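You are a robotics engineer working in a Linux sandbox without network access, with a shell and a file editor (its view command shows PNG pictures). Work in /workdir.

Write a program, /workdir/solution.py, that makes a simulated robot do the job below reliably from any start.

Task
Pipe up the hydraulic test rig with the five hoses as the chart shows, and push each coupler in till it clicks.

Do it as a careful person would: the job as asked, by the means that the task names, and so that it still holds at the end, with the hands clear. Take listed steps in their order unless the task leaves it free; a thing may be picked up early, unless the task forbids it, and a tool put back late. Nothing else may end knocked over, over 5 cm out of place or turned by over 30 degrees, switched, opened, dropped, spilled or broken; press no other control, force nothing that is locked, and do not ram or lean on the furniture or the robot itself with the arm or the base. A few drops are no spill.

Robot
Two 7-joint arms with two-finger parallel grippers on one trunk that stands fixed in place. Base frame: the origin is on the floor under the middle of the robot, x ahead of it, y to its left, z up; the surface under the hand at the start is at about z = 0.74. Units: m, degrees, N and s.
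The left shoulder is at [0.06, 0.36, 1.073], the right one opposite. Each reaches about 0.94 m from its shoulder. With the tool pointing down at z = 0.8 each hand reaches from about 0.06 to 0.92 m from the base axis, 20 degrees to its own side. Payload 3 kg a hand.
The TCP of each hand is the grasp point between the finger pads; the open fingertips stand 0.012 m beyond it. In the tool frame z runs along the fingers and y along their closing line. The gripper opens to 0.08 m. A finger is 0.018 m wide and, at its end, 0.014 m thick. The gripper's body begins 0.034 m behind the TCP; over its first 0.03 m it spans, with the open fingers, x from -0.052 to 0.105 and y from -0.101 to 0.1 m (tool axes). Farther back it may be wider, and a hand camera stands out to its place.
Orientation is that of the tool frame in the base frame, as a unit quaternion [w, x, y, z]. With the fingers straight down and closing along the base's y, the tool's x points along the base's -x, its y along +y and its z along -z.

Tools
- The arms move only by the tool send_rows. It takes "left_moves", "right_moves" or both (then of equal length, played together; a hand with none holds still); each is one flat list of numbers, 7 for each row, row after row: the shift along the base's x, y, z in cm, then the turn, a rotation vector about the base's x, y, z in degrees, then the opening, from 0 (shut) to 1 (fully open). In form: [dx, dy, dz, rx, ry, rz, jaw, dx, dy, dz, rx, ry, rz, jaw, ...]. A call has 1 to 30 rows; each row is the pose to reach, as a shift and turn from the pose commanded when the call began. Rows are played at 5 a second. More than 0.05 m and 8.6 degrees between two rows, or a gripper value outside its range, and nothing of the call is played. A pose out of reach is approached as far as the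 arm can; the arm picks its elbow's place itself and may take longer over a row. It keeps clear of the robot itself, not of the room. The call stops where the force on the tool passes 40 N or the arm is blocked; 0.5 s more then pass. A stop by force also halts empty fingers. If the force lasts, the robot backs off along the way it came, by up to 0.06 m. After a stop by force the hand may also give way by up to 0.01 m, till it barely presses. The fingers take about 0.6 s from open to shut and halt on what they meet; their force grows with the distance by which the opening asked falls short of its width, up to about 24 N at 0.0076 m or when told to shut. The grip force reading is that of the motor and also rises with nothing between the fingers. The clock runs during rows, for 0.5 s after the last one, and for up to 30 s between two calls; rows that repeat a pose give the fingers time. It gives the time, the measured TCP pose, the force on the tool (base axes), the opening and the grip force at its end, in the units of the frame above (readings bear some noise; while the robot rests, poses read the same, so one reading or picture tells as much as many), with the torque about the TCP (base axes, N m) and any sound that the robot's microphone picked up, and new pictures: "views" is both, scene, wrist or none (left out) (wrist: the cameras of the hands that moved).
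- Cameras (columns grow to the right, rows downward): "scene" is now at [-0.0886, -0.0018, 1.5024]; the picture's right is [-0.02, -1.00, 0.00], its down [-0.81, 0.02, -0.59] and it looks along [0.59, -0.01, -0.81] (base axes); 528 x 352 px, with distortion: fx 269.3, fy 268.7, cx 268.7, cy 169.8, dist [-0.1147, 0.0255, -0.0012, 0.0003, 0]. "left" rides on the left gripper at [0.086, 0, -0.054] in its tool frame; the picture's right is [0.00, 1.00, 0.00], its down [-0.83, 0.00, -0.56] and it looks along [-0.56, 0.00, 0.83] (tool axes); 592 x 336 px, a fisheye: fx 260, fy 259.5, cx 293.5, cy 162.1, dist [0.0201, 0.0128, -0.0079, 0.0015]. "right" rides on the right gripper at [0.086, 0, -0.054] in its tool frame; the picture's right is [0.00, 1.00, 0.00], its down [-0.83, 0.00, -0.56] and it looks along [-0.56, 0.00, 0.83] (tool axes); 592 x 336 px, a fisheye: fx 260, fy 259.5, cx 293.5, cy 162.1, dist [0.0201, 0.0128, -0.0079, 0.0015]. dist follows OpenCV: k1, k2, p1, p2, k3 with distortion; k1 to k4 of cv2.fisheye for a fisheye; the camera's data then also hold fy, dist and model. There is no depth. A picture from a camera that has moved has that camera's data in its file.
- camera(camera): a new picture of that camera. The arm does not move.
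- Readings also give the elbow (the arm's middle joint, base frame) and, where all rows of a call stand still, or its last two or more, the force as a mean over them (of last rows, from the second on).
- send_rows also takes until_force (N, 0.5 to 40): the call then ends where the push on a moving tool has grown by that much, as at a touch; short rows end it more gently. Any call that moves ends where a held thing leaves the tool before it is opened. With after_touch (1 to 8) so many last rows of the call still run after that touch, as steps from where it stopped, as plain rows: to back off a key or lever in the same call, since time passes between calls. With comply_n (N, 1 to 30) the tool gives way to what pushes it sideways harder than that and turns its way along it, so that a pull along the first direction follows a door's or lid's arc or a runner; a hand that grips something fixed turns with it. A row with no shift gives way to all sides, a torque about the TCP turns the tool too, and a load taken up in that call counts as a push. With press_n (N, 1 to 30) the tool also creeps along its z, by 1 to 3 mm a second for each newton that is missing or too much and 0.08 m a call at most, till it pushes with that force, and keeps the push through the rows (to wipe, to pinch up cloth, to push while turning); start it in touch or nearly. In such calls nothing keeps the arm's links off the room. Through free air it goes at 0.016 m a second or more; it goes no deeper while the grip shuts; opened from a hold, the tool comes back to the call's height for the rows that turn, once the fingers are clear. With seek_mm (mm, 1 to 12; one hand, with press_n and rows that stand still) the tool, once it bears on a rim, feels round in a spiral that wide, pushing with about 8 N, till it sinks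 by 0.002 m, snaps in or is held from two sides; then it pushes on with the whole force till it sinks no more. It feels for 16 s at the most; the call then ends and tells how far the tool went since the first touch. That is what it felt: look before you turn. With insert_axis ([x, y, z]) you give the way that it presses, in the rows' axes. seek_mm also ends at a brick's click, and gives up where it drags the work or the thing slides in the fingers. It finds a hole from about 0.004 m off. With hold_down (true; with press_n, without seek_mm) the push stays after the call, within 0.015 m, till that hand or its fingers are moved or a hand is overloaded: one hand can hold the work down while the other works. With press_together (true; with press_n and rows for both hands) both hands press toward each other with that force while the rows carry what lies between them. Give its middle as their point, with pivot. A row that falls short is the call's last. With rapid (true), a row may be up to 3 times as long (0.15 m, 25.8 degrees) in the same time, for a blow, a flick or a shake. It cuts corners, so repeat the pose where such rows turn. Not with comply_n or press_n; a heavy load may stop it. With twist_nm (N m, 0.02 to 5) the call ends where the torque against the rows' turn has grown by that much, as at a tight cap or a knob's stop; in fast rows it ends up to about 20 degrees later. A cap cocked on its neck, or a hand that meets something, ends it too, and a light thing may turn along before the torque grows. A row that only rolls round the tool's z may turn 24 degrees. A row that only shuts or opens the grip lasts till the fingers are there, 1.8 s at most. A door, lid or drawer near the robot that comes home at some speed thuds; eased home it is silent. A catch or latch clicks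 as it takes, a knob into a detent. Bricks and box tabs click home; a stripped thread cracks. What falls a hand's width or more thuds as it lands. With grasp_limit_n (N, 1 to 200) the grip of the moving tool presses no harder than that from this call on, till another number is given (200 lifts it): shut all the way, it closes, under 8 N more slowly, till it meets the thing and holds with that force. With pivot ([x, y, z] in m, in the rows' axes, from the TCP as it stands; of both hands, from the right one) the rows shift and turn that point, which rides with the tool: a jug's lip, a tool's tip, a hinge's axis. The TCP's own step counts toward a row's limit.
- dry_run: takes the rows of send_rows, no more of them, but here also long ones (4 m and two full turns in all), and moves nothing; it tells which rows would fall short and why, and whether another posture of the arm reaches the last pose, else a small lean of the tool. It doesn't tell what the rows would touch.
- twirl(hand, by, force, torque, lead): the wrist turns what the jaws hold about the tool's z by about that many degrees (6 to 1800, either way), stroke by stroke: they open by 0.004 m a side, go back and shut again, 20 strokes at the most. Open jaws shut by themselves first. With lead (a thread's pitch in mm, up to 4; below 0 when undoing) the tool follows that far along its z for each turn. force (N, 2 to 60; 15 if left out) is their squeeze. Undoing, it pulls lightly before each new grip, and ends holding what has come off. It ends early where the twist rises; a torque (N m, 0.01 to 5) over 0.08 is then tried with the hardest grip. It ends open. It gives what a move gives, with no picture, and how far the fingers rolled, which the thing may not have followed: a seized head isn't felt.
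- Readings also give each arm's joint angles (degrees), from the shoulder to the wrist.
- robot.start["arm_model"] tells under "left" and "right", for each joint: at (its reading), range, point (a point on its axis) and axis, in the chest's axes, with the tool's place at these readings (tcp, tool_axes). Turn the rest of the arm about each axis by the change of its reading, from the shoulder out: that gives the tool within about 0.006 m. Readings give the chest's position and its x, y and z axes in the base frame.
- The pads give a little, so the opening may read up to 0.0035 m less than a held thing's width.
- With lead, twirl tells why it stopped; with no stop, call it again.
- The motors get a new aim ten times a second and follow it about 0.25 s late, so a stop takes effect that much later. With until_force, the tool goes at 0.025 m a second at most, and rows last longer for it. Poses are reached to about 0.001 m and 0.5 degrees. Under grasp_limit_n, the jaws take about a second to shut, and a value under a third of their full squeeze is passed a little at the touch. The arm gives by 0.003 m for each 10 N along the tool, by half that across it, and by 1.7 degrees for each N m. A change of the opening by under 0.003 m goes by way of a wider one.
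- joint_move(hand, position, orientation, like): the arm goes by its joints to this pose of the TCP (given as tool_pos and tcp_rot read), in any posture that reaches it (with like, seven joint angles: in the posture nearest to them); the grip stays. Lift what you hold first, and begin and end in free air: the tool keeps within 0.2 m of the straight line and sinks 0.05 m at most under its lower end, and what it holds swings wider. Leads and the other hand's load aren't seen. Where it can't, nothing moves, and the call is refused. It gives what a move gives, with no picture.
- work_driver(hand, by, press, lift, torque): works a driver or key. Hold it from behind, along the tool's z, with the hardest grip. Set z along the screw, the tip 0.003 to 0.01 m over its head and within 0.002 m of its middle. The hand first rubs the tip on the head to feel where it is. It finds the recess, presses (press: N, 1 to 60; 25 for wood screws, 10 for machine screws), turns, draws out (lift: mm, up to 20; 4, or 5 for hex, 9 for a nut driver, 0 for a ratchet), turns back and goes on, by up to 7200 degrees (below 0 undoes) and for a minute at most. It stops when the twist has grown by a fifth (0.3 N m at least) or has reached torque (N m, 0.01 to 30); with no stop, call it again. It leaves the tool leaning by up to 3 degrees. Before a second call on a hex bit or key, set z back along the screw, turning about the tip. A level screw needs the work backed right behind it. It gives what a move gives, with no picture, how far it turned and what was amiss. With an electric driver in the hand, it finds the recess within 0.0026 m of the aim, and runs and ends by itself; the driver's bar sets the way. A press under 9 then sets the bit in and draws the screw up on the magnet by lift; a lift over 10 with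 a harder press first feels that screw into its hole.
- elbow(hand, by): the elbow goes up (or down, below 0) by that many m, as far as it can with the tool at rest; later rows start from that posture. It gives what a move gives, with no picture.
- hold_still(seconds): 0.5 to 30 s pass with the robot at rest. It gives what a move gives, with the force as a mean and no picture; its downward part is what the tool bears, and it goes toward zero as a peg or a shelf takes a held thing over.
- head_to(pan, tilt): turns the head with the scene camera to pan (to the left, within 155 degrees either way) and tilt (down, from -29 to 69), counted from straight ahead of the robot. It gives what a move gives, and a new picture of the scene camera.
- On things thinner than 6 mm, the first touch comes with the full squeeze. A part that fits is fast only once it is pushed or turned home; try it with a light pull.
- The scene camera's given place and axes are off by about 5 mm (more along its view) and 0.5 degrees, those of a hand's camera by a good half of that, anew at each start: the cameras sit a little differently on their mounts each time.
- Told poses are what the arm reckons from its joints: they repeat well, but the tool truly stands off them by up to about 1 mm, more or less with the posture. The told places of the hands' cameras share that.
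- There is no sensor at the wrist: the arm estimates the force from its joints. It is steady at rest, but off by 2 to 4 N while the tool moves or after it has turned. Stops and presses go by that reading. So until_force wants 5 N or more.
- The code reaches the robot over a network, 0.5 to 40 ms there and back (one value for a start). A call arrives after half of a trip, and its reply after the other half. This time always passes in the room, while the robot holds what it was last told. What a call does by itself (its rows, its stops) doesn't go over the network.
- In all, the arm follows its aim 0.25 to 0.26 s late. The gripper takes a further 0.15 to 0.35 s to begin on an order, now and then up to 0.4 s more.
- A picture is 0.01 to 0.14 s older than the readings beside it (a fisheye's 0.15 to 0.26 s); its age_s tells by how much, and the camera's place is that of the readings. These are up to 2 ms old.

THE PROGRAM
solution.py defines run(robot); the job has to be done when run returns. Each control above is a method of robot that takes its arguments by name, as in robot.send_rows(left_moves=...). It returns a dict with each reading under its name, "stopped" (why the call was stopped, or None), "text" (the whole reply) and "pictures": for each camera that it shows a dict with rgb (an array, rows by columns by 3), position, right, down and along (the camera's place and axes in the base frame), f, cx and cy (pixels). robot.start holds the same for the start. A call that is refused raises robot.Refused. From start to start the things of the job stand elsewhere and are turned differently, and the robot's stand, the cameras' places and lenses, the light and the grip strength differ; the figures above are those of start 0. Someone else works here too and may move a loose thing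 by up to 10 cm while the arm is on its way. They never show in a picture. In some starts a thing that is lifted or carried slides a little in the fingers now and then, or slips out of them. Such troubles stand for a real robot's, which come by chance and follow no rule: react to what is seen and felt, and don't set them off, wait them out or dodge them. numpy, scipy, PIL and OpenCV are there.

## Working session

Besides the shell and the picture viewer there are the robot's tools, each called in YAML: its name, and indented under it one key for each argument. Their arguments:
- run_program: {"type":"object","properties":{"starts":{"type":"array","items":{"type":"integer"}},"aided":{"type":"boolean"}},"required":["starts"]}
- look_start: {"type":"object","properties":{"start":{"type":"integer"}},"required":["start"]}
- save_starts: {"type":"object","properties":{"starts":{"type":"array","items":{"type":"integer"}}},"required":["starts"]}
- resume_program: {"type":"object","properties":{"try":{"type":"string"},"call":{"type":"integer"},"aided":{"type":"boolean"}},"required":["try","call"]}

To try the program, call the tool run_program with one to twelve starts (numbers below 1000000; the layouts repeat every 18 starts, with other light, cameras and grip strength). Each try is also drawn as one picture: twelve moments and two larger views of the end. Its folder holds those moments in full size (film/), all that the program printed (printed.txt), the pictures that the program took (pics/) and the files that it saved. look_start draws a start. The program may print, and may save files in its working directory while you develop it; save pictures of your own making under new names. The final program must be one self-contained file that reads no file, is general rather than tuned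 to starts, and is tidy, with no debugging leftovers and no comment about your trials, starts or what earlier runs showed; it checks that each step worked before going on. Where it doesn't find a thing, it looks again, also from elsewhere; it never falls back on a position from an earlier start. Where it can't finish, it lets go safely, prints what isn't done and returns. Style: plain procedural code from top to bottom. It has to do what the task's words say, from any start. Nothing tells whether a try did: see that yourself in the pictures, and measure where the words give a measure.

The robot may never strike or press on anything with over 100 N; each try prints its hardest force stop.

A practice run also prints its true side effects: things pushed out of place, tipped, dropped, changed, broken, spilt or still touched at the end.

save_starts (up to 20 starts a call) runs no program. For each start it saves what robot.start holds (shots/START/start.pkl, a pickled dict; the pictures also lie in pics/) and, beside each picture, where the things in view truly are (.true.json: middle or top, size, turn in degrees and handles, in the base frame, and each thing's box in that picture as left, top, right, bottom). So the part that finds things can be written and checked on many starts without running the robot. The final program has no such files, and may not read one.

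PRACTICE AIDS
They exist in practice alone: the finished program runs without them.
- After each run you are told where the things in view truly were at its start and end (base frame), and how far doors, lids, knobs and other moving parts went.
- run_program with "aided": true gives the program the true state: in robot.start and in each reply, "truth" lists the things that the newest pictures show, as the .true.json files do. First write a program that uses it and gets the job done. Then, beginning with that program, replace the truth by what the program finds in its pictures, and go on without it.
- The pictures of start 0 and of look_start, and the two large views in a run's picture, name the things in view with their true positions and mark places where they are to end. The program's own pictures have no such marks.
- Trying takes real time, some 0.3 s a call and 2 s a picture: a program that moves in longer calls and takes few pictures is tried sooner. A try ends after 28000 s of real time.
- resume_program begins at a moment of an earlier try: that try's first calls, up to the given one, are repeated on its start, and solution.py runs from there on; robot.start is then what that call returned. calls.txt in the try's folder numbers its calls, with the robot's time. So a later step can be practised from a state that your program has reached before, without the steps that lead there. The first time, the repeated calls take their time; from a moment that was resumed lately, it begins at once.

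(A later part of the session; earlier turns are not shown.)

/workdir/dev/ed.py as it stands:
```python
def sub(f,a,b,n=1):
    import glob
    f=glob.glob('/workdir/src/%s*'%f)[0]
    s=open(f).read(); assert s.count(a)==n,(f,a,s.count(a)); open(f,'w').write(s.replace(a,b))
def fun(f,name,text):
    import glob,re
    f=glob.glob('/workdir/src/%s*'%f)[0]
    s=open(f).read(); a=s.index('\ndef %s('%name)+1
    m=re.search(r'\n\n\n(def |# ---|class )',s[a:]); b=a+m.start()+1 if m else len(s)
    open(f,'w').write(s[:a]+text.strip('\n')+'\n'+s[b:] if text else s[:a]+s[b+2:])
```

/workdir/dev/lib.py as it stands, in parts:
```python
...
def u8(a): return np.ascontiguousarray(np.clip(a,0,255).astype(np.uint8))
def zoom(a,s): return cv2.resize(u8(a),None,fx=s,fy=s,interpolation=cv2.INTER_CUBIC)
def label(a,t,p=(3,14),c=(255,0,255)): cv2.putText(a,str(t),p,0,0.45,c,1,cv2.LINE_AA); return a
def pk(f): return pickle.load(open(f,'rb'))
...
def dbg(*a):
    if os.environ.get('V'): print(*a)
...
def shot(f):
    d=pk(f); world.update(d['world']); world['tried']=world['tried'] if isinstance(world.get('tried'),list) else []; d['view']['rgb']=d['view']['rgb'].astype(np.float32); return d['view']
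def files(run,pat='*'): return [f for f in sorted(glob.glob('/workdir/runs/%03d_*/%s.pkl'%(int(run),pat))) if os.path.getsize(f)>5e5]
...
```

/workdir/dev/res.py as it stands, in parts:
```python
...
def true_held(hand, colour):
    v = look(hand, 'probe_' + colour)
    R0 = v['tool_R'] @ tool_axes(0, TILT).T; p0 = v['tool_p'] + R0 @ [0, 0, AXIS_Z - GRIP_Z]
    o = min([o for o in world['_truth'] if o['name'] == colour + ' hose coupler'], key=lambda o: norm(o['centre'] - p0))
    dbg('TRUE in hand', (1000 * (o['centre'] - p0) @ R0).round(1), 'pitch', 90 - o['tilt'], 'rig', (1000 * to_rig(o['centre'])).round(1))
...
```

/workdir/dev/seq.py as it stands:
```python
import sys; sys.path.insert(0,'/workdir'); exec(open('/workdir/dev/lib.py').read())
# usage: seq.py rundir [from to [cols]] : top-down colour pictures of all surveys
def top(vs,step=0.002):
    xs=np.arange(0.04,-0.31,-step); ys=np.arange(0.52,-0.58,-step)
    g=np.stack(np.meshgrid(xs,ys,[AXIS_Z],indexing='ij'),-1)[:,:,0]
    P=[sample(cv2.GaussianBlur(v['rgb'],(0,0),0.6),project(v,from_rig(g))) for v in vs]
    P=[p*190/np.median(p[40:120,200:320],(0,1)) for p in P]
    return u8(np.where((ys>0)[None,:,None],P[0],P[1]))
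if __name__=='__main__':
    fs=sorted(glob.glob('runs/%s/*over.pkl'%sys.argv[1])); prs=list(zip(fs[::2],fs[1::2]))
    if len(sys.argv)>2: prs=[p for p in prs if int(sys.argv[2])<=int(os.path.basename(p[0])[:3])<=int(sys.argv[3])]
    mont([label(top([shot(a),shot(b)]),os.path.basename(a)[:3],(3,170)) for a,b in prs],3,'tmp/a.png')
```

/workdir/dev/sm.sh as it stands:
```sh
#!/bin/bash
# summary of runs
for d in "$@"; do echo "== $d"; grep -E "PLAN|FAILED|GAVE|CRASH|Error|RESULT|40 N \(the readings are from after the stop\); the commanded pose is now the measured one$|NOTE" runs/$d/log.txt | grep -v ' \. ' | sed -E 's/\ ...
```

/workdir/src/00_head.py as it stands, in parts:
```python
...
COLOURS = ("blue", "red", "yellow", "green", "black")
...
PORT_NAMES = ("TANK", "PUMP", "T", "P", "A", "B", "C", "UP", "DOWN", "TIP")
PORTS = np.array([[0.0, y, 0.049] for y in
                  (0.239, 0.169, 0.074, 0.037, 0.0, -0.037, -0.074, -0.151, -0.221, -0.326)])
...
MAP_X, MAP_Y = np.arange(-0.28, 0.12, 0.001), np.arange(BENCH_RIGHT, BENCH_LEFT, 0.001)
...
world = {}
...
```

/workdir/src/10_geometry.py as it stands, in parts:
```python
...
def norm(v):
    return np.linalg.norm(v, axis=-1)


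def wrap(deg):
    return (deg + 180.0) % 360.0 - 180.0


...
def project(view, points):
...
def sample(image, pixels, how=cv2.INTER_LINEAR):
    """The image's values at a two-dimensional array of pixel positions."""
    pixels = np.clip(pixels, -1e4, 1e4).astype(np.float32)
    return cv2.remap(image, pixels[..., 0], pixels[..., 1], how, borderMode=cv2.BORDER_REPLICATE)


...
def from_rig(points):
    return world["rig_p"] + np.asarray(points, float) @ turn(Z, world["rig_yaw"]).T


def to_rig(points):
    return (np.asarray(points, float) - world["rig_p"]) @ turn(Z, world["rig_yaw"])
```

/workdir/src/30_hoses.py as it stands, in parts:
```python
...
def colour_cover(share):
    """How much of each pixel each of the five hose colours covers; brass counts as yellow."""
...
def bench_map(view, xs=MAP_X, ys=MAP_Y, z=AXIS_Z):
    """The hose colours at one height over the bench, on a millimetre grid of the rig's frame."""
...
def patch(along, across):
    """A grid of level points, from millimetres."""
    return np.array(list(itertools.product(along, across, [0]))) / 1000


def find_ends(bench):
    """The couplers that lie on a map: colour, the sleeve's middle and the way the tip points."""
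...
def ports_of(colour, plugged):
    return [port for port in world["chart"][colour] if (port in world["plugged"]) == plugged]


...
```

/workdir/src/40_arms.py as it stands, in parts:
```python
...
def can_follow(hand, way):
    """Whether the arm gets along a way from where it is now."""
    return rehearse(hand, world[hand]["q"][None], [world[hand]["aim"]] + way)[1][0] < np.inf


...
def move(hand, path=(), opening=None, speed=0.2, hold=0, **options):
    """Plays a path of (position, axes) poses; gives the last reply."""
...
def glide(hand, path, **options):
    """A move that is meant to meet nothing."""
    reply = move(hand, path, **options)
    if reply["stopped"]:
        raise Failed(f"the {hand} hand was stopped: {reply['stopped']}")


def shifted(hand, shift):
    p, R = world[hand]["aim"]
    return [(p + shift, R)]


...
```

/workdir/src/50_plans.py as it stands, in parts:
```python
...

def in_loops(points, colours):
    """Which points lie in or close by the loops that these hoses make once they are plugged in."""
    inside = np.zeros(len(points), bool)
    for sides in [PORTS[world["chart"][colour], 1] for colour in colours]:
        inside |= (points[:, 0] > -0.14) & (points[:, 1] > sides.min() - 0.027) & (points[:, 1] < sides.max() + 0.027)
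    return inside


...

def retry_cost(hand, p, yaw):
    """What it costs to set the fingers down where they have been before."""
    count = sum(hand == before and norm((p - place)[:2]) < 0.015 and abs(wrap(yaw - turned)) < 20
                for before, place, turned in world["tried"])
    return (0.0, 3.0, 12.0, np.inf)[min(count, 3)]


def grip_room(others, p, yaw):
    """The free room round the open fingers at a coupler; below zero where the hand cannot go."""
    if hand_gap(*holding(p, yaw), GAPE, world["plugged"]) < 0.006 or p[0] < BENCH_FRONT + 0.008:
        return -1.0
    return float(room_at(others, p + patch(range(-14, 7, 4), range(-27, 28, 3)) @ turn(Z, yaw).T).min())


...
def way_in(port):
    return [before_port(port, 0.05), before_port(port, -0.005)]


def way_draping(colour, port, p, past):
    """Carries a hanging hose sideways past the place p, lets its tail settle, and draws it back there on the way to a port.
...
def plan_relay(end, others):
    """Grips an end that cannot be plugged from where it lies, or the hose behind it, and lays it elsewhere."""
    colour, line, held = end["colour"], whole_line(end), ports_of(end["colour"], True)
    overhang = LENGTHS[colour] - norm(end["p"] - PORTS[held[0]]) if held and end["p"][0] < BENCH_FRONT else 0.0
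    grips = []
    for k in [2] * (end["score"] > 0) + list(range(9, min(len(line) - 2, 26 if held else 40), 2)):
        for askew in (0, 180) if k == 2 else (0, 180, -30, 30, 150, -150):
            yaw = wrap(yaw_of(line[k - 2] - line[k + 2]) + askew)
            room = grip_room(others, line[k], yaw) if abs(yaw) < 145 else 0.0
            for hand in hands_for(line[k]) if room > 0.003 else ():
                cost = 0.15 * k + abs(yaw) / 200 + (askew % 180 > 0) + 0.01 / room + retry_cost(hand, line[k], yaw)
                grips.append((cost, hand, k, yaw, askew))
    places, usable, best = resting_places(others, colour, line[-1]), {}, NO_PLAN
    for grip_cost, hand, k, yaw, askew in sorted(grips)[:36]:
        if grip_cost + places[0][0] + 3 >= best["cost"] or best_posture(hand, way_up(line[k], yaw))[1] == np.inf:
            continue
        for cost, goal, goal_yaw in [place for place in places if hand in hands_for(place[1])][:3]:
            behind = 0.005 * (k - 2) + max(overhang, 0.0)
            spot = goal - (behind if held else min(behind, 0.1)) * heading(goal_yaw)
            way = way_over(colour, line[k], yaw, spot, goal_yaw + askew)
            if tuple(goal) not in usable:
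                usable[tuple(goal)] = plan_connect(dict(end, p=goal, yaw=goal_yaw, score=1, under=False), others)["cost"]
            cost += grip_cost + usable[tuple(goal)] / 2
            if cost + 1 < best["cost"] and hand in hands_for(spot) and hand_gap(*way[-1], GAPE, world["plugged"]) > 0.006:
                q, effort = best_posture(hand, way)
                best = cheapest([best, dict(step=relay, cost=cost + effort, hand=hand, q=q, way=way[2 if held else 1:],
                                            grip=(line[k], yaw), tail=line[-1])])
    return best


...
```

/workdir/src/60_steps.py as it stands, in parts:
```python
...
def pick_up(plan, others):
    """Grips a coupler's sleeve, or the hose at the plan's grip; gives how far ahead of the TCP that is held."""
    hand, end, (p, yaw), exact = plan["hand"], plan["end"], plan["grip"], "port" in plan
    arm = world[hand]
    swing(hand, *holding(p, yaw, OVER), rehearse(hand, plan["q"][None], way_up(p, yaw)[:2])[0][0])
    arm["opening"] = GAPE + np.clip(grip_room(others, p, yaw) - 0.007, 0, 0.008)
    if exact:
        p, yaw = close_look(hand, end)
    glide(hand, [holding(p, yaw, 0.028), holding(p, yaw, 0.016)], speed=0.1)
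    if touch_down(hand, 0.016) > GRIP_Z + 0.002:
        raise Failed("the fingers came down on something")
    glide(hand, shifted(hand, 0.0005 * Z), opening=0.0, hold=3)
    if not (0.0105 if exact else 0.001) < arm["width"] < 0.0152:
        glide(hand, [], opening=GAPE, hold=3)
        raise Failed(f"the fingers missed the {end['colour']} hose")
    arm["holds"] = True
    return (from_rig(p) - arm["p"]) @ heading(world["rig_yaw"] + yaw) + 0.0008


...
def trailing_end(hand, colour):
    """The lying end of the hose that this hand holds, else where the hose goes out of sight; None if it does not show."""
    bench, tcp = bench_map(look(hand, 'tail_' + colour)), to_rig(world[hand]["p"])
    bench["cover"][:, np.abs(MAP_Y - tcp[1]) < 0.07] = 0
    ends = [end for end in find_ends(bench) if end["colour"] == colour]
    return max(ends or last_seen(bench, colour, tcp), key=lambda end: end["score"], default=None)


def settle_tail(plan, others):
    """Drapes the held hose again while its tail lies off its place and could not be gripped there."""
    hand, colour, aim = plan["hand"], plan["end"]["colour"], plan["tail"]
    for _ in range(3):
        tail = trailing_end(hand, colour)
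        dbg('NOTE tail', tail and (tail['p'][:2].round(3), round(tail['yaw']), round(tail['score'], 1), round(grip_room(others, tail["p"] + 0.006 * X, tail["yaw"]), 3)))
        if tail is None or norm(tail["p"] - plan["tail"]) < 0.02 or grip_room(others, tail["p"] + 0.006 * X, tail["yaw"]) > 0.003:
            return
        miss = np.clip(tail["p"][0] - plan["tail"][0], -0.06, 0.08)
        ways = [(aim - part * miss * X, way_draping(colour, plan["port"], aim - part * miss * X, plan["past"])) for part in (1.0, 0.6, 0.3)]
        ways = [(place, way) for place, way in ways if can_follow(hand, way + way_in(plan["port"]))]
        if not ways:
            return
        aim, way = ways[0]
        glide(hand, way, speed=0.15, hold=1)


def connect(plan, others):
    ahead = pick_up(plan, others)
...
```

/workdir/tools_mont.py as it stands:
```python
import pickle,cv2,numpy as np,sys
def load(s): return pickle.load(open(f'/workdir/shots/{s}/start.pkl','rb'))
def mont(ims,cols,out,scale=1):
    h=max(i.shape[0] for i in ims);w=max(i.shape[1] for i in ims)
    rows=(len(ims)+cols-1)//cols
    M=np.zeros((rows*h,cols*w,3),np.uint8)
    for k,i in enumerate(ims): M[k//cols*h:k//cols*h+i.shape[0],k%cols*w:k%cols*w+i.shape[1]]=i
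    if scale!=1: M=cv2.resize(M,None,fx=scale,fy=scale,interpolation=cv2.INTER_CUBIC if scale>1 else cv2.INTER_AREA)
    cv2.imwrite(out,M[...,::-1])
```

```bash
cd /workdir; dev/sm.sh 021_start10 021_start12 021_start14 021_start15 021_start17 | grep -vE "cost -[89]\.[0-9]$" | sed 's/connect/con/; s/NOTE tail/  t/; s/[][]//g; s/  */ /g'; grep -h "passed 40\|40 N" runs/021_start1[57]/log.txt | cut -c1-220
```

```text
== 021_start10
22 c21 7 con right black -.236 .049 TIP far (-.16,-.05) cost 4.0
46 c31 t ((-.037, -.253), 15, 1.4, -1.0)
55 c34 t ((-.017, -.255), 6, 1.7, -1.0)
66 c37 t ((-.022, -.254), 0, 1.7, -1.0)
109 c53 FAILED the black coupler has slid in the fingers
126 c65 16 con right black -.188 -.324 TIP far (-.16,-.05) cost 4.6
149 c75 t None
208 c111 25 con left blue -.163 .398 TANK far (-.16,.027) cost 6.0
232 c121 t ((-.161, .008), -75, 2.1, .079)
292 c157 34 relay left green -.023 .424 at -23,424,-90 far (-.034,.134) cost 6.3
333 c173 36 con right green -.161 -.143 DOWN far (-.16,.001) cost 2.2
358 c184 t ((-.157, .002), 75, 2.1, .075)
417 c220 45 rake right yellow .02 -.464 at 39,-454,0 cost 8.6
447 c231 47 rake left red -.035 -.024 at -44,39,0 cost 1.3
477 c242 49 con left red -.171 -.028 PUMP far (-.16,-.021) cost 1.9
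498 c252 t ((-.168, .08 ), -155, .0, .053)
561 c290 FAILED the red coupler does not click in P
612 c324 64 relay right yellow -.174 -.432 at -148,-408,80 far (-.035,-.205) cost 9.9
650 c341 66 con right yellow -.181 .02 UP far (-.18,.04) cost 2.0
672 c351 t ((-.165, .046), 96, .0, .028)
727 c387 RESULT 
== 021_start12
22 c21 7 con right yellow .006 -.451 UP far (-.18,.04) cost 6.4
51 c33 t ((-.082, .057), 48, 2.6, -1.0)
75 c47 12 rake right yellow -.085 .05 at -80,-18,0 cost -1.0
96 c57 14 relay left yellow -.154 .026 at -165,-6,79 far (-.014,-.134) cost 2.1
162 c94 20 con left red -.172 .029 PUMP far (-.16,-.021) cost 7.3
201 c105 t ((-.139, -.041), -75, 2.4, -1.0)
209 c108 t ((-.156, -.038), -78, 2.4, .025)
262 c144 30 con left blue -.194 .082 TANK far (-.16,.027) cost 2.6
287 c154 t ((-.16 , .018), -78, 2.1, .038)
341 c190 39 rake left green -.119 .318 at -106,278,0 cost 15.1
362 c196 FAILED the left hand was stopped: it fell short
372 c201 41 relay right green -.053 .029 at -144,171,-52 far (-.15,.29) cost 14.9
408 c216 43 relay right black -.048 -.011 at -116,-181,-114 far (-.144,-.333) cost 17.6
446 c233 45 relay left black -.071 -.015 at -151,-96,49 far (-.174,-.301) cost 13.2
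480 c248 47 relay left black -.1 .008 at -203,-28,60 far (-.187,-.254) cost 13.6
513 c263 49 con right black -.159 .094 TIP far (-.16,-.05) cost 7.2
540 c273 t ((-.188, .563), 119, .0, .334)
606 c317 62 con right green -.112 .024 DOWN far (-.18,-.008) cost 5.8
626 c327 t None
686 c363 RESULT 
== 021_start14
22 c20 7 con left blue -.152 .385 TANK far (-.22,.065) cost 5.7
49 c31 t ((-.145, .035), -60, 2.3, .0)
58 c34 t ((-.151, .012), -72, 2.0, .001)
67 c37 t ((-.155, .01 ), -75, 2.0, .001)
96 c53 14 relay left blue -.153 .018 at -145,131,-140 far (-.017,.236) cost 1.6
159 c90 20 con right green -.199 .189 DOWN far (-.16,.001) cost 6.1
183 c100 t None
241 c136 29 con right black -.048 -.56 TIP far (-.16,-.05) cost 14.4
275 c147 t ((-.09 , -.025), 72, 1.9, -1.0)
285 c150 t ((-.137, -.061), 75, 1.8, .008)
340 c186 39 rake right yellow -.1 -.351 at -82,-330,0 cost 11.3
372 c197 41 con right yellow -.188 -.332 UP far (-.16,.05) cost 4.4
399 c208 t ((-.136, .064), 78, 2.9, .031)
421 c222 46 rake left yellow -.133 .054 at -113,14,0 cost -3.8
483 c254 52 relay left red .026 .335 at 25,335,-108 far (-.029,.082) cost 8.7
516 c270 54 con right red -.047 .122 PUMP far (-.16,-.021) cost 1.6
539 c280 t None
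558 c294 59 relay left red -.019 .143 at -69,106,5 far (-.008,.141) cost -.5
586 c309 NOTE pulled out {2}
622 c331 65 rake left blue -.109 .011 at -104,47,0 cost -3.8
681 c363 NOTE pulled out {3}
691 c371 RESULT 'P'
== 021_start15
22 c20 7 con right yellow -.13 -.389 UP far (-.16,.05) cost 4.5
50 c31 t ((-.12 , .058), 69, 2.8, .018)
103 c67 16 con right black -.171 -.012 TIP far (-.16,-.05) cost 2.2
120 c75 FAILED the right stop 7 (right hand): the held thing left the tool; the commanded pose is now the measured one
125 c80 19 con right black -.182 -.368 TIP far (-.16,-.05) cost 3.4
154 c92 t ((-.143, .417), 91, .0, .001)
163 c95 t ((-.146, .416), 97, .0, .0)
172 c98 t ((-.054, -.107), 27, 1.6, -1.0)
195 c107 FAILED the black coupler has slid in the fingers
214 c119 27 relay right black -.202 -.354 at -168,-329,75 far (-.085,-.045) cost 1.1
242 c124 FAILED the right stop 1 (right hand): the force on the tool passed its limit at 40 N 
250 c129 29 relay right black -.2 -.358 at -168,-330,-104 far (-.085,-.045) cost 9.6
296 c145 31 con right black -.146 -.325 TIP far (-.18,-.058) cost 3.3
320 c155 t ((-.08 , -.012), 87, 2.0, -1.0)
329 c158 t ((-.093, -.104), -105, 1.9, -1.0)
339 c161 t ((-.026, -.063), 21, 1.8, -1.0)
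393 c197 42 rake right green -.035 .192 at -34,142,0 press cost 12.6
424 c207 44 rake left red -.03 .324 at -53,247,0 cost 9.9
456 c217 46 con right green -.109 .193 DOWN far (-.16,.001) cost 1.9
479 c227 t ((-.083, .006), 60, 1.9, -1.0)
488 c230 t None
543 c266 56 con right red -.104 .073 PUMP far (-.16,-.021) cost 2.3
565 c276 t ((-.108, .092), 0, 1.5, .056)
629 c312 65 con left blue -.143 .4 TANK far (-.16,.027) cost 3.2
652 c322 t ((-.122, .163), 27, 1.4, .007)
705 c358 RESULT 
== 021_start17
24 c21 7 con left blue -.233 .014 TANK far (-.16,.027) cost 5.8
36 c28 FAILED the left stop 1 (left hand): the force on the tool passed its limit at 40 N 
42 c33 10 con left blue -.234 .309 TANK far (-.16,.027) cost 6.1
65 c43 t ((-.118, .161), 30, 1.7, .0)
73 c45 FAILED the left stop 10 (left hand): the held thing left the tool; the commanded pose is now the measured one
78 c50 14 con left blue -.226 -.042 TANK far (-.16,.027) cost 5.8
100 c60 t ((-.141, .039), -69, 2.3, .025)
151 c96 23 rake right red -.045 -.072 at -33,-42,0 cost 12.5
189 c107 25 rake right black -.047 -.395 at -38,-356,0 cost 7.2
225 c118 27 rake left green -.064 .011 at -68,50,0 cost 12.8
255 c128 29 con right black -.188 -.386 C far (-.2,-.333) cost 11.0
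290 c138 t ((-.17 , -.172), -146, .0, .0)
309 c152 34 con right black -.203 -.341 TIP far (-.203,-.341) cost -7.9
345 c174 38 con right yellow -.179 -.307 A far (-.16,-.201) cost 5.4
367 c184 t ((-.118, -.08 ), 30, 2.5, .019)
406 c208 FAILED the yellow coupler has slid in the fingers
423 c220 47 con right yellow -.159 -.208 UP far (-.159,-.208) cost -6.3
458 c242 51 con left red -.196 -.057 PUMP far (-.22,.022) cost 6.0
481 c252 t None
538 c288 60 con right green -.156 -.003 DOWN far (-.16,.001) cost 3.3
555 c296 FAILED the right stop 7 (right hand): the held thing left the tool; the commanded pose is now the measured one
561 c301 63 con right green -.158 -.016 DOWN far (-.16,.001) cost 5.2
583 c311 t ((-.157, .003), 72, 2.3, .045)
637 c347 RESULT 
[38 c27]    . send_ r [-128.2, -382.8, 13.2] F [-1.9, -0.9, -0.6] w 0.0328 0.0 q 80 38 -48 149 62 23 72 STOP stopped in row 13 (right hand): the force on the tool passed its limit at 40 N (the readings are from after the
[242 c124]    . send_ r [-169.6, -335.1, 13.5] F [-0.1, 2.4, -0.2] w 0.0174 2.8 q -10 24 31 162 24 -9 -80 STOP stopped in row 1 (right hand): the force on the tool passed its limit at 40 N (the readings are from after th
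[242 c124] FAILED the right hand was stopped: stopped in row 1 (right hand): the force on the tool passed its limit at 40 N (the readings are from after the stop); the commanded pose is now the measured one
[36 c28]    . send_ l [-228.9, 24.8, 15.0] F [0.0, -1.5, 2.5] w 0.0134 42.3 q 17 34 18 131 -6 11 -52 STOP stopped in row 1 (left hand): the force on the tool passed its limit at 40 N (the readings are from after the stop
[36 c28] FAILED the left hand was stopped: stopped in row 1 (left hand): the force on the tool passed its limit at 40 N (the readings are from after the stop); the commanded pose is now the measured one
```

```bash
cd /workdir && ls runs/021_start14 | grep pkl | tail -20 | tr '\n' ' '; python3 - <<'EOF'
import sys; sys.path.insert(0,'/workdir'); exec(open('/workdir/dev/lib.py').read())
fs=[glob.glob('runs/021_start14/%03d_*.pkl'%n)[0] for n in (54,57,58,59,61,65,67,71,73) if glob.glob('runs/021_start14/%03d_*.pkl'%n)]
mont([label(u8(shot(f)['rgb'][::-1,::-1]),os.path.basename(f)) for f in fs],3,'tmp/a.png')
EOF
```

```text
057_tail_red.pkl 058_held_red.pkl 059_over.pkl 060_over.pkl 061_over.pkl 062_over.pkl 063_close_red.pkl 064_held_red.pkl 065_over.pkl 066_over.pkl 067_over.pkl 068_over.pkl 069_close_blue.pkl 070_held_blue.pkl 071_over.pkl 072_over.pkl 073_over.pkl 074_over.pkl 075_over.pkl 076_over.pkl 
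```

View /workdir/tmp/a.png

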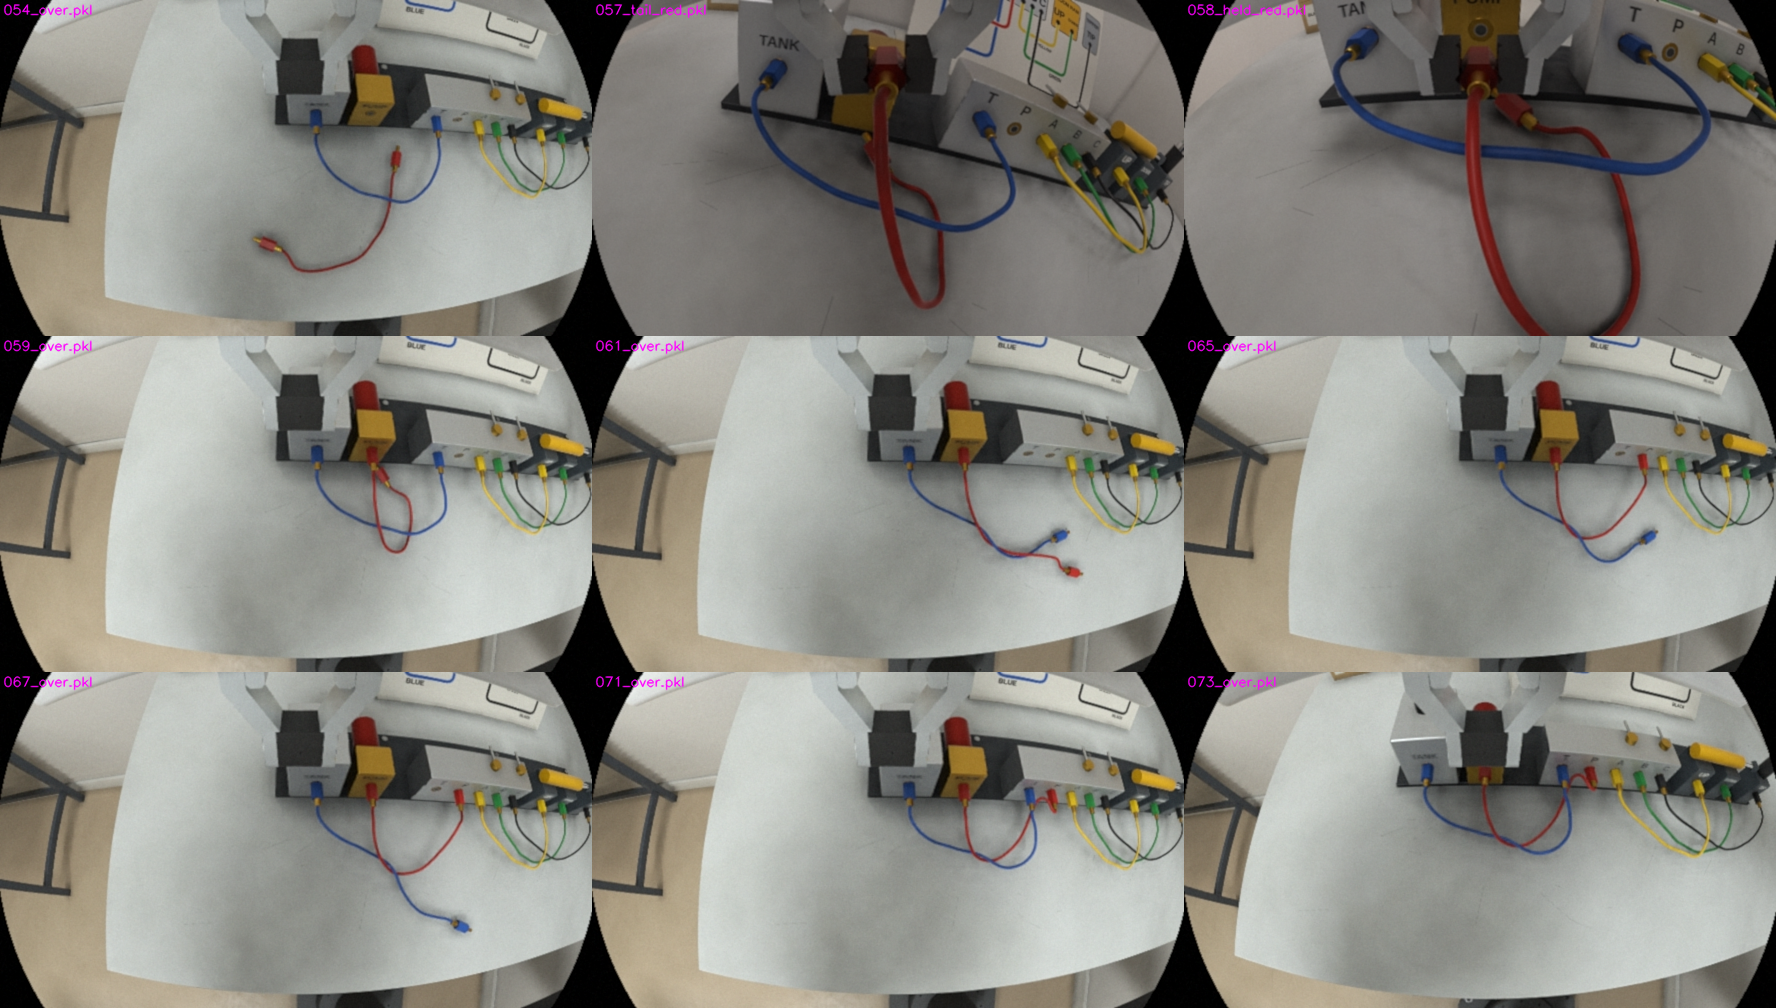

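```bash
cd /workdir && cat > dev/tails.py <<'EOF'
import sys; sys.path.insert(0,'/workdir'); exec(open('/workdir/dev/lib.py').read())
ims=[]
for f in files(sys.argv[1],'*tail*'):
    v=shot(f); hand=pk(f)['hand']; col=f[:-4].split('_')[-1]
    look=lambda h,t='':v
    tcp=to_rig(world[hand]['p'])
    e=trailing_end(hand,col)
    tr=[to_rig(o['centre']) for o in world.get('_truth',[]) if o['name']==col+' hose coupler']; tr=[p for p in tr if norm(p-tcp)>.03]
    err=norm((e['p']-tr[0])[:2]) if e and tr else 9
    if err>.012:
        name=f.split('_start')[1][:-4].replace('_tail_',' ')
        print(name,'tcp y %.0f'%(1000*tcp[1]),'seen',e and ((1000*e['p'][:2]).round(),round(e['yaw']),round(e['score'],1)),'true',[(1000*p).round() for p in tr])
        ims.append(label(u8(cv2.resize(v['rgb'][::-1,::-1],None,fx=.6,fy=.6,interpolation=cv2.INTER_AREA)*1.3),name))
mont(ims,5,'tmp/a.png')
EOF
python3 dev/tails.py 21 | sed 's/array//g; s/[][]//g; s/\. / /g; s/  */ /g'
```

```text
10/010 black tcp y -330 seen (( -37., -253.), 15, 1.4) true (-215., -51., 6.)
10/011 black tcp y -331 seen (( -17., -255.), 6, 1.7) true (-310., -316., -132.)
10/012 black tcp y -331 seen (( -22., -254.), 0, 1.7) true (-300., -273., -131.)
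10/019 black tcp y -331 seen None true (-198., -73., 6.)
10/052 red tcp y 171 seen ((-168., 80.), -155, 0.0) true (-222., -24., 7.)
10/069 yellow tcp y -153 seen ((-165., 46.), 96, 0.0) true (-167., 15., 6.)
11/012 blue tcp y 72 seen None true (-294., 83., -78.)
11/023 red tcp y 172 seen ((-169., 83.), -164, 0.0) true (-240., -7., 7.)
11/024 red tcp y 171 seen None true (-293., 120., -51.)
11/048 yellow tcp y -153 seen (( 60., 433.), 61, 0.0) true (-187., 48., 5.)
11/059 black tcp y -331 seen ((-132., -253.), 168, 1.6) true (-185., -42., 5.)
12/052 black tcp y -330 seen ((-188., 563.), 119, 0.0) true (-165., -70., 6.)
12/065 green tcp y -223 seen None true (-176., 1., 6.)
13/010 black tcp y -72 seen (( -6., -367.), -88, 0.0) true (-213., -343., 5.)
13/011 black tcp y -72 seen ((-167., -175.), -146, 0.0) true (-225., -338., 5.)
13/054 yellow tcp y -153 seen (( 41., 404.), -111, 1.3) true (-170., 45., 5.)
14/023 green tcp y -223 seen None true (-199., 8., 5.)
14/057 red tcp y 171 seen None true (-25., 152., 7.)
15/022 black tcp y -330 seen ((-143., 417.), 91, 0.0) true (-209., -44., 6.)
15/023 black tcp y -331 seen ((-146., 416.), 97, 0.0) true (-191., -61., 6.)
15/035 black tcp y -331 seen (( -93., -104.), -105, 1.9) true (-81., -20., 7.)
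15/036 black tcp y -331 seen ((-26., -63.), 21, 1.8) true (-176., -22., 6.)
15/050 green tcp y -223 seen None true (-203., -15., 6.)
15/059 red tcp y 170 seen ((-108., 92.), 0, 1.5) true (-165., -28., 7.)
15/068 blue tcp y 241 seen ((-122., 163.), 27, 1.4) true (-191., 23., 6.)
16/019 red tcp y 171 seen ((-169., 88.), -166, 0.0) true (-190., -15., 6.)
16/032 yellow tcp y -153 seen (( 44., 417.), -108, 1.5) true (-215., 50., 9.)
16/041 black tcp y -331 seen (( -15., -256.), 6, 1.6) true (-160., -52., 6.)
16/042 black tcp y -331 seen ((-189., 561.), 132, 0.0) true (-177., -43., 6.)
17/013 blue tcp y 241 seen ((-118., 161.), 30, 1.7) true (-196., 21., 7.)
17/032 black tcp y -72 seen ((-170., -172.), -146, 0.0) true (-211., -346., 6.)
17/041 yellow tcp y 2 seen ((-118., -80.), 30, 2.5) true (-177., -212., 6.)
17/054 red tcp y 171 seen None true (-184., 16., 6.)
9/010 blue tcp y 241 seen ((-165., 153.), -153, 0.0) true (-191., 36., 6.)
9/011 blue tcp y 241 seen ((-123., 161.), 30, 1.4) true (-210., 26., 6.)
9/029 black tcp y -331 seen ((-201., 560.), 133, 0.0) true (-217., -52., 6.)
9/040 red tcp y 171 seen None true (-183., -20., 9.)
```

View /workdir/tmp/a.png

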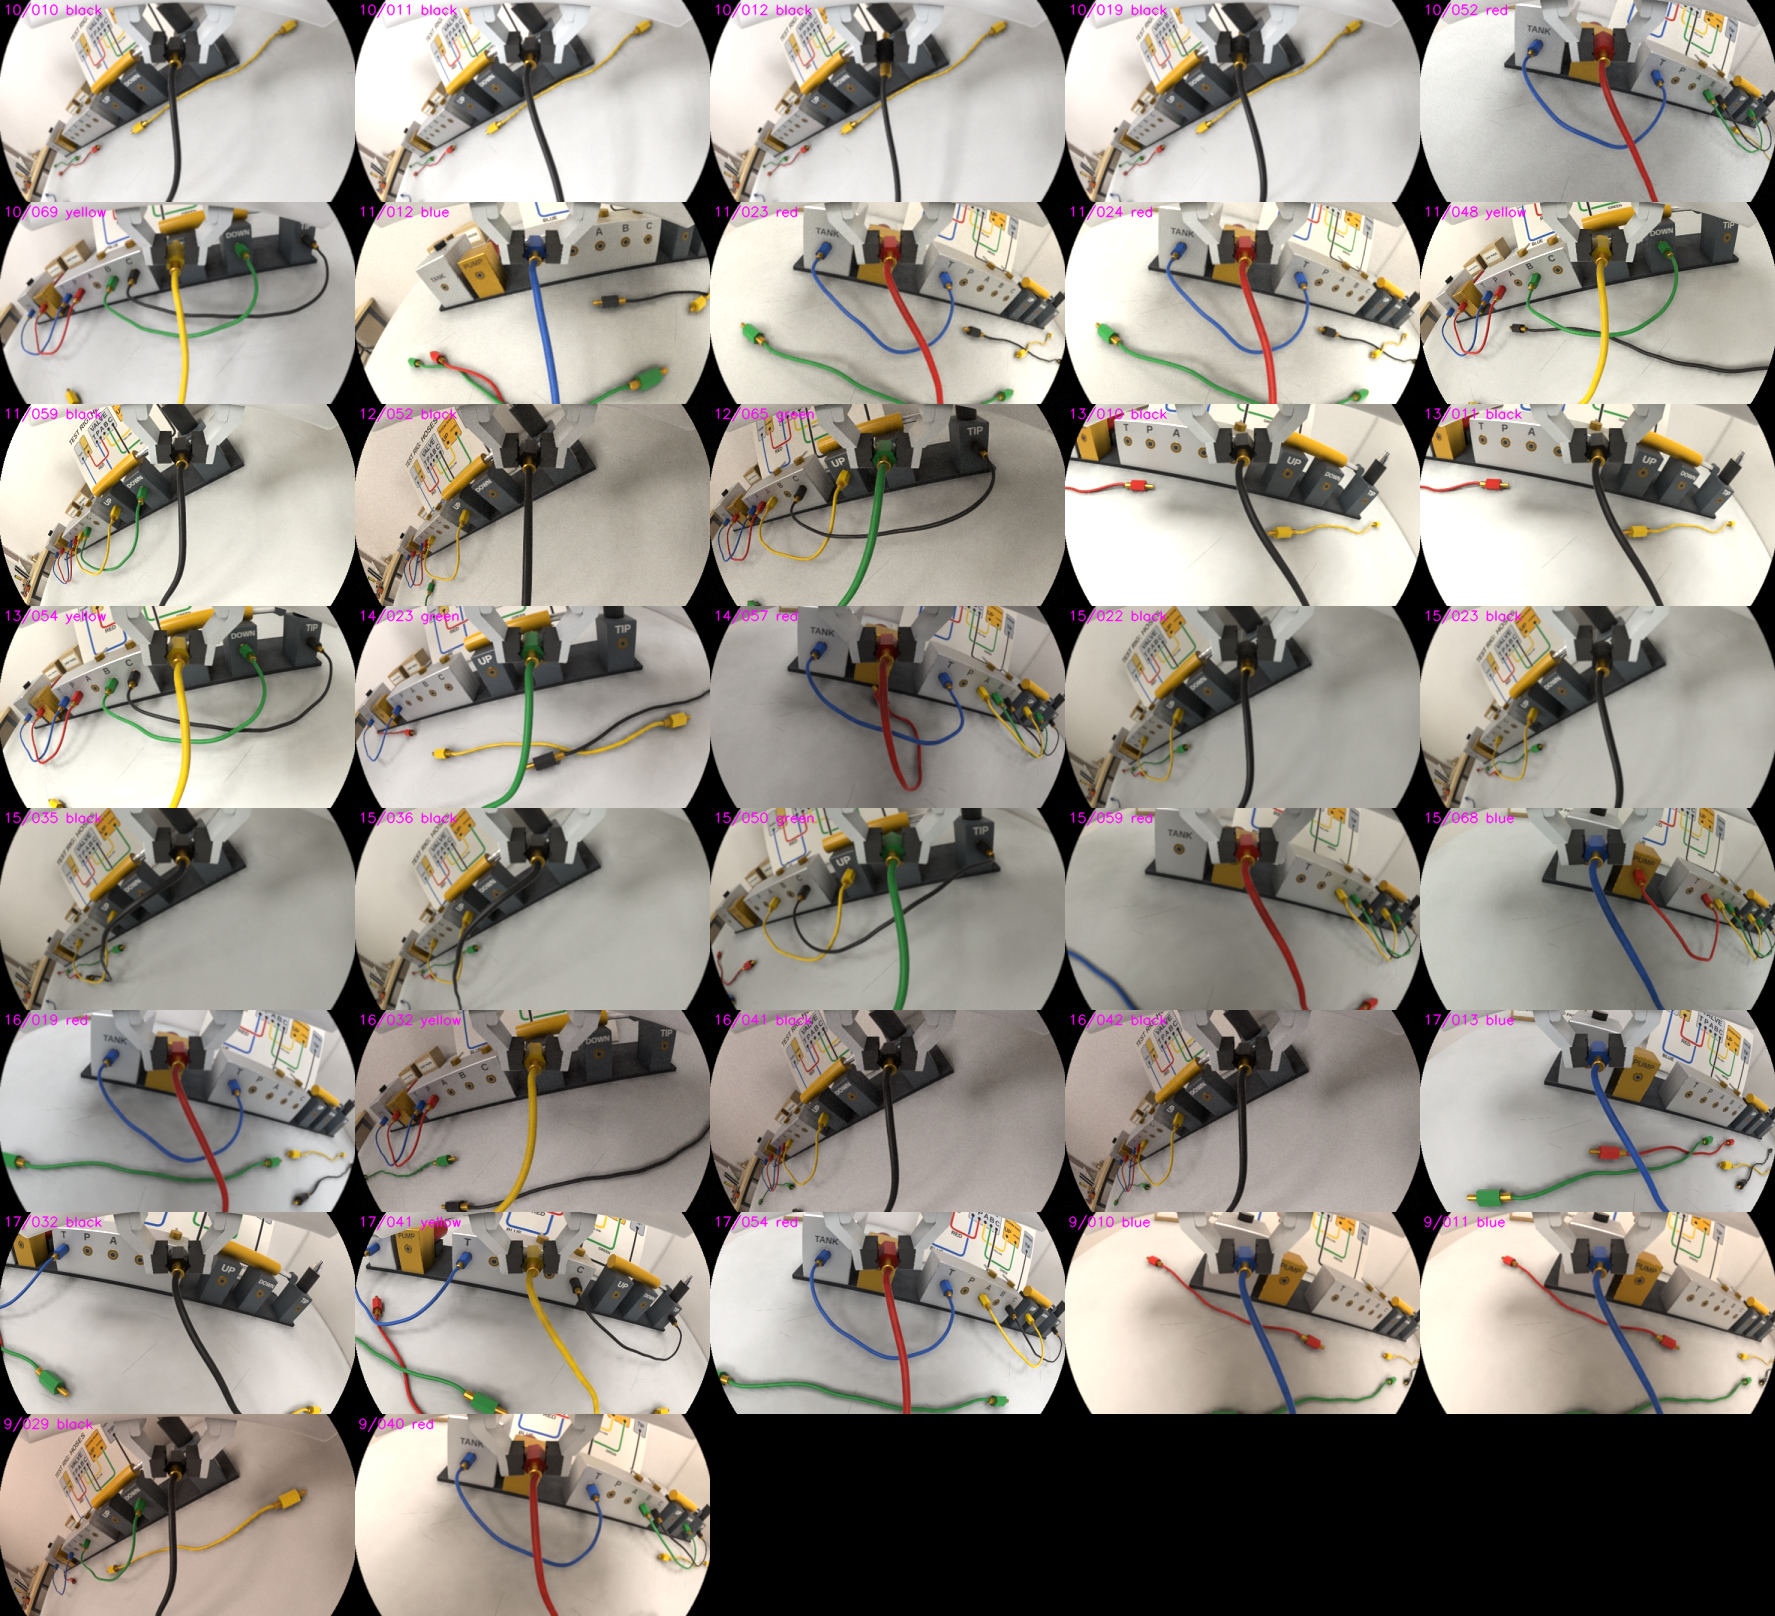

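```bash
cd /workdir && sed -n '/c27[0-9]\]/,/FAILED the red/p' runs/021_start10/log.txt | grep -E "fit|ring|rise|depth|pushed|pic" | cut -c1-110; grep -B6 "FAILED the yellow coupler has slid" runs/021_start17/log.txt | cut -c1-140;  grep -B5 "it fell short" runs/021_start12/log.txt | cut -c1-260; python3 - <<'EOF'
import sys; sys.path.insert(0,'/workdir'); exec(open('/workdir/dev/lib.py').read())
fs=sorted(glob.glob('runs/021_start10/05[6-9]_held*.pkl'))+glob.glob('runs/021_start17/046_held*.pkl')+glob.glob('runs/021_start10/013_held*.pkl')+glob.glob('runs/021_start15/02[56]_held*.pkl')
mont([label(zoom(shot(f)['rgb'][170:336,200:390][::-1,::-1]*1.4,2),os.path.basename(f)) for f in fs],4,'tmp/a.png')
EOF
```

```text
[524 c270] pic 56 close_red left
[524 c270] fit red [-4.2  1.  -0.   0.3  0.1 -2.8] sharp 2.10 tone 0.99 0.80
[536 c276] pic 57 held_red left
[536 c276] fit red [ 0.   0.2 -0.3  1.4  2.3 -0.1] sharp 1.98 tone 0.92 0.52
[536 c276] ring [ 0.   1.2 -0. ] ahead 0.0062
[536 c276] rise -0.1 left 0
[541 c278] depth [ 8.   0.3 -0.2] False  it sank and bears again, or i
[543 c280] pushed [13.7  0.2 -0.3] False
[544 c282] pic 58 held_red left
[544 c282] fit red [-0.  -0.1 -6.3 -1.6 -8.9  0. ] sharp 1.76 tone 1.00 0.74
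[544 c282] fit red [-1.3 -0.1 -6.6 -0.5  6.1 -0. ] sharp 1.72 tone 1.00 0.72
[544 c282] ring [-0.   1.2  0.1] ahead 0.0062
[544 c282] rise 11.1 left 0
[551 c284] depth [12.7  0.1 -2.3] False  it sank and bears again, or i
[552 c285] pushed [12.7  0.1 -2.4] False
[554 c287] pic 59 held_red left
[554 c287] fit red [-0.  -0.2 -6.6 -1.2 -7.4  0. ] sharp 1.75 tone 1.00 0.77
[554 c287] fit red [-1.8 -0.2 -6.6 -0.3  8.1  0. ] sharp 1.78 tone 1.00 0.66
[554 c287] ring [-0.   0.6  0.1] ahead 0.0062
[554 c287] rise 9.6 left 0
[560 c289] depth [13.4  0.5 -2.5] False  it sank and bears again, or i
[561 c290] pushed [13.5  0.5 -2.5] False
[404 c206]    . send_ r [-110.1, -150.9, 106.5] F [2.6, 0.3, 0.2] w 0.012 41.7 q 63 30 -38 126 33 24 1 
[406 c207]    . send_ r [-65.5, -151.4, 55.7] F [0.7, -0.3, 2.8] w 0.012 42.3 q 54 41 -31 115 38 24 -4 
[406 c208] pic 46 held_yellow right
[406 c208] fit yellow [  0.    0.   -1.1   1.5 -12.    0. ] sharp 1.38 tone 0.95 0.64
[406 c208] fit yellow [ -0.3   0.   -1.8  -0.5 -14.4  -0. ] sharp 1.73 tone 0.95 0.69
[406 c208] ring [0.  0.6 0.8] ahead 0.0063
[406 c208] FAILED the yellow coupler has slid in the fingers
[356 c193]    . send_ l [-106.2, 278.1, 24.8] F [1.7, -0.4, -0.6] w 0.0 17.2 q 129 -36 -125 153 -113 29 106 
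[359 c194]    . send_ l [-106.3, 278.1, 14.6] F [-1.0, 1.8, -0.3] w 0.0 17.6 q 127 -40 -125 152 -115 33 105 STOP stopped in row 11 (left hand): the force on the tool changed by as much as was asked; the commanded pose now lies on the row's line, as far along a
[359 c194] touch 0.0146
[361 c195]    . send_ l [-144.9, 268.0, 15.9] F [-0.9, -0.8, 0.2] w 0.0 17.2 q 124 -42 -120 158 -118 38 110 
[362 c196]    . send_ l [-142.6, 267.8, 72.4] F [-0.4, 0.1, 1.2] w 0.0 17.5 q 112 -29 -106 162 -99 28 98  left hand out of reach, approached as far as the arm can: row 3 (row 3: the arm would meet the robot's body; short by 0.02 m and 1.0 degrees)
[362 c196] FAILED the left hand was stopped: it fell short
```

View /workdir/tmp/a.png

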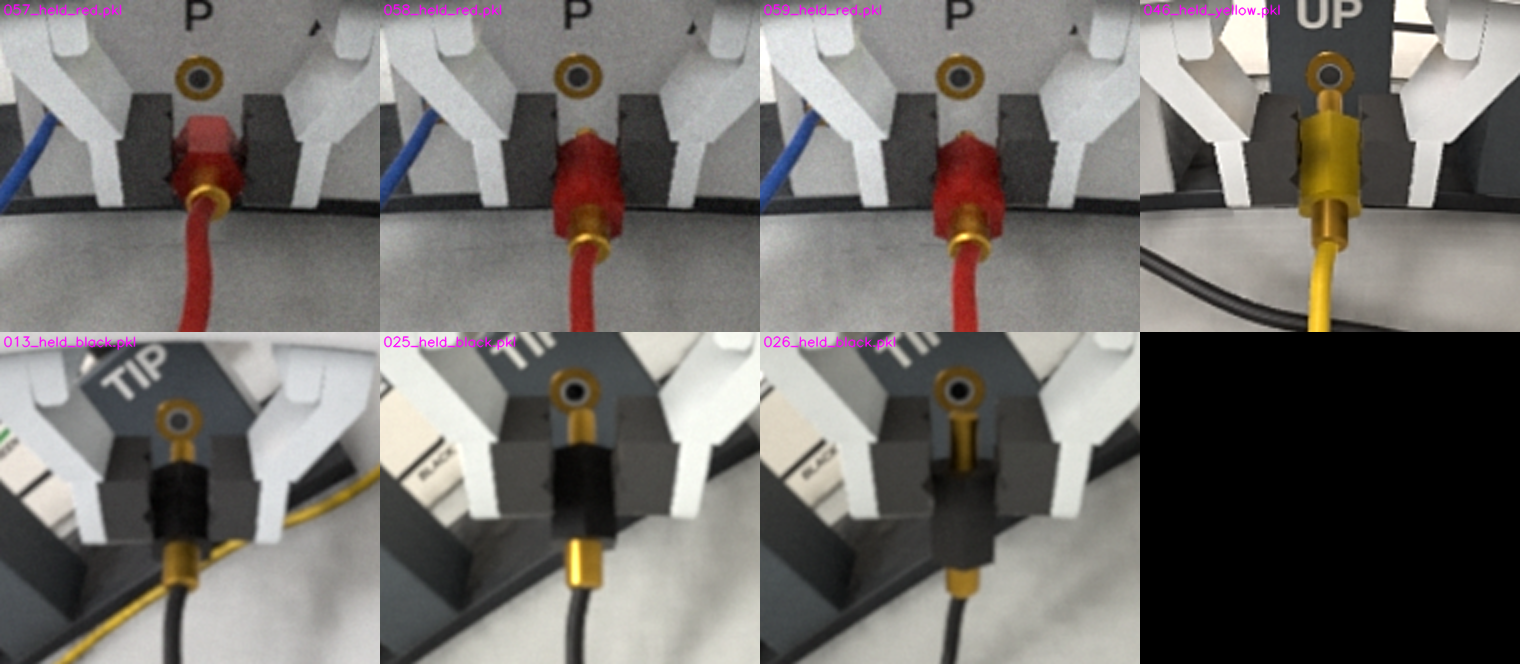

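```bash
cd /workdir && cat > tmp/e.py <<'EOF'
exec(open('/workdir/dev/ed.py').read())
fun('60','trailing_end','')
fun('60','settle_tail','''
def settle_tail(plan, others):
    """Drapes the held hose again, farther out, while its tail is seen too near the rig to be gripped."""
    hand, colour, place, farther = plan["hand"], plan["end"]["colour"], plan["tail"], 0.0
    for _ in range(2):
        bench = bench_map(look(hand, 'tail_' + colour), MAP_X, place[1] + np.arange(-0.1, 0.1, 0.001))
        tails = [end for end in find_ends(bench) if end["colour"] == colour and end["score"] > 1.7]
        tail = max(tails, key=lambda end: end["score"], default=None)
        dbg('NOTE tail', tail and (tail['p'][:2].round(3), round(tail['yaw']), round(tail['score'], 1)))
        if not tail or tail["p"][0] < place[0] + 0.015 or grip_room(others, tail["p"] + 0.006 * X, tail["yaw"]) > 0.003:
            return
        farther = min(farther + tail["p"][0] - place[0], 0.07)
        ways = [way_draping(colour, plan["port"], place - part * farther * X, plan["past"]) for part in (1.0, 0.6, 0.3)]
        ways = [way for way in ways if can_follow(hand, way + way_in(plan["port"]))]
        if not ways:
            return
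        glide(hand, ways[0], speed=0.15, hold=1)
''')
fun('50','in_loops','''
def in_loops(points, colours, margin=0.027):
    """Which points lie in or close by the loops that these hoses make once they are plugged in."""
    inside = np.zeros(len(points), bool)
    for sides in [PORTS[world["chart"][colour], 1] for colour in colours]:
        inside |= (points[:, 0] > -0.113 - margin) & (np.abs(points[:, 1] - sides.mean()) < np.ptp(sides) / 2 + margin)
    return inside
''')
fun('50','retry_cost','''
def grip_cost(hand, p, yaw):
    """What it costs to set the fingers down where they have been before, or inside a loop, round which a hose would wind."""
    count = sum(hand == before and norm((p - place)[:2]) < 0.015 and abs(wrap(yaw - turned)) < 20
                for before, place, turned in world["tried"])
    enclosed = in_loops(p[None], [colour for colour in COLOURS if not ports_of(colour, False)], -0.005)[0]
    return (0.0, 3.0, 12.0, np.inf)[min(count, 3)] + 15.0 * enclosed
''')
sub('50','grip_cost + places[0][0]','first_cost + places[0][0]')
sub('50','for grip_cost, hand, k','for first_cost, hand, k')
sub('50','cost += grip_cost + usable','cost += first_cost + usable')
sub('50','retry_cost(','grip_cost(',4)
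sub('50','26 if held else 40','32 if held else 40')
sub('60','''    glide(hand, shifted(hand, 0.0005 * Z), opening=0.0, hold=3)
    if not''','''    if move(hand, shifted(hand, 0.0007 * Z), opening=0.0, hold=3)["stopped"]:
        move(hand, [], hold=4)
    if not''')
EOF
python3 tmp/e.py; cat > tmp/s.py <<'EOF'
import sys; sys.path.insert(0,'/workdir'); exec(open('/workdir/dev/lib.py').read())
def sleeve_at_port(views, colour, port):
    view = min(views, key=lambda view: norm(view["p"] - from_rig(PORTS[port])))
    seen = sample(view["rgb"], project(view, from_rig(PORTS[port] + patch(range(-17, -3), range(-3, 4))[None])))
    return float(colour_cover(seen / np.median(view["rgb"][20:140, 150:-150], (0, 1)))[..., COLOURS.index(colour)].mean())
from collections import defaultdict
D=defaultdict(list)
for d in sorted(glob.glob('runs/02[1]_*')+glob.glob('runs/019_*')):
    fs=sorted(glob.glob(d+'/*over.pkl'))
    for a,b in zip(fs[::2],fs[1::2]):
        vs=[shot(a),shot(b)]
        for c in COLOURS:
            for p in world['chart'][c]: D[PORT_NAMES[p],p in world['plugged']].append(sleeve_at_port(vs,c,p))
for n in PORT_NAMES: print(n,'in',np.percentile(D[n,True],[0,2,50]).round(2),'out',np.percentile(D[n,False],[50,90,100]).round(2))
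EOF
python3 tmp/s.py; python3 dev/seq.py 021_start12 36 62
```

```text
TANK in [0.9  0.98 1.  ] out [0. 0. 0.]
PUMP in [0.2 1.  1. ] out [0. 0. 0.]
T in [0.   0.95 1.  ] out [0. 0. 0.]
P in [0.8 1.  1. ] out [0. 0. 1.]
A in [0.84 0.99 1.  ] out [0.   0.   0.02]
B in [0.8  0.84 0.97] out [0. 0. 0.]
C in [0.87 0.89 0.99] out [0.13 0.28 0.43]
UP in [0.26 0.99 1.  ] out [0.   0.01 0.01]
DOWN in [0.92 0.98 1.  ] out [0. 0. 0.]
TIP in [0.93 0.97 1.  ] out [0.93 0.98 0.99]
```

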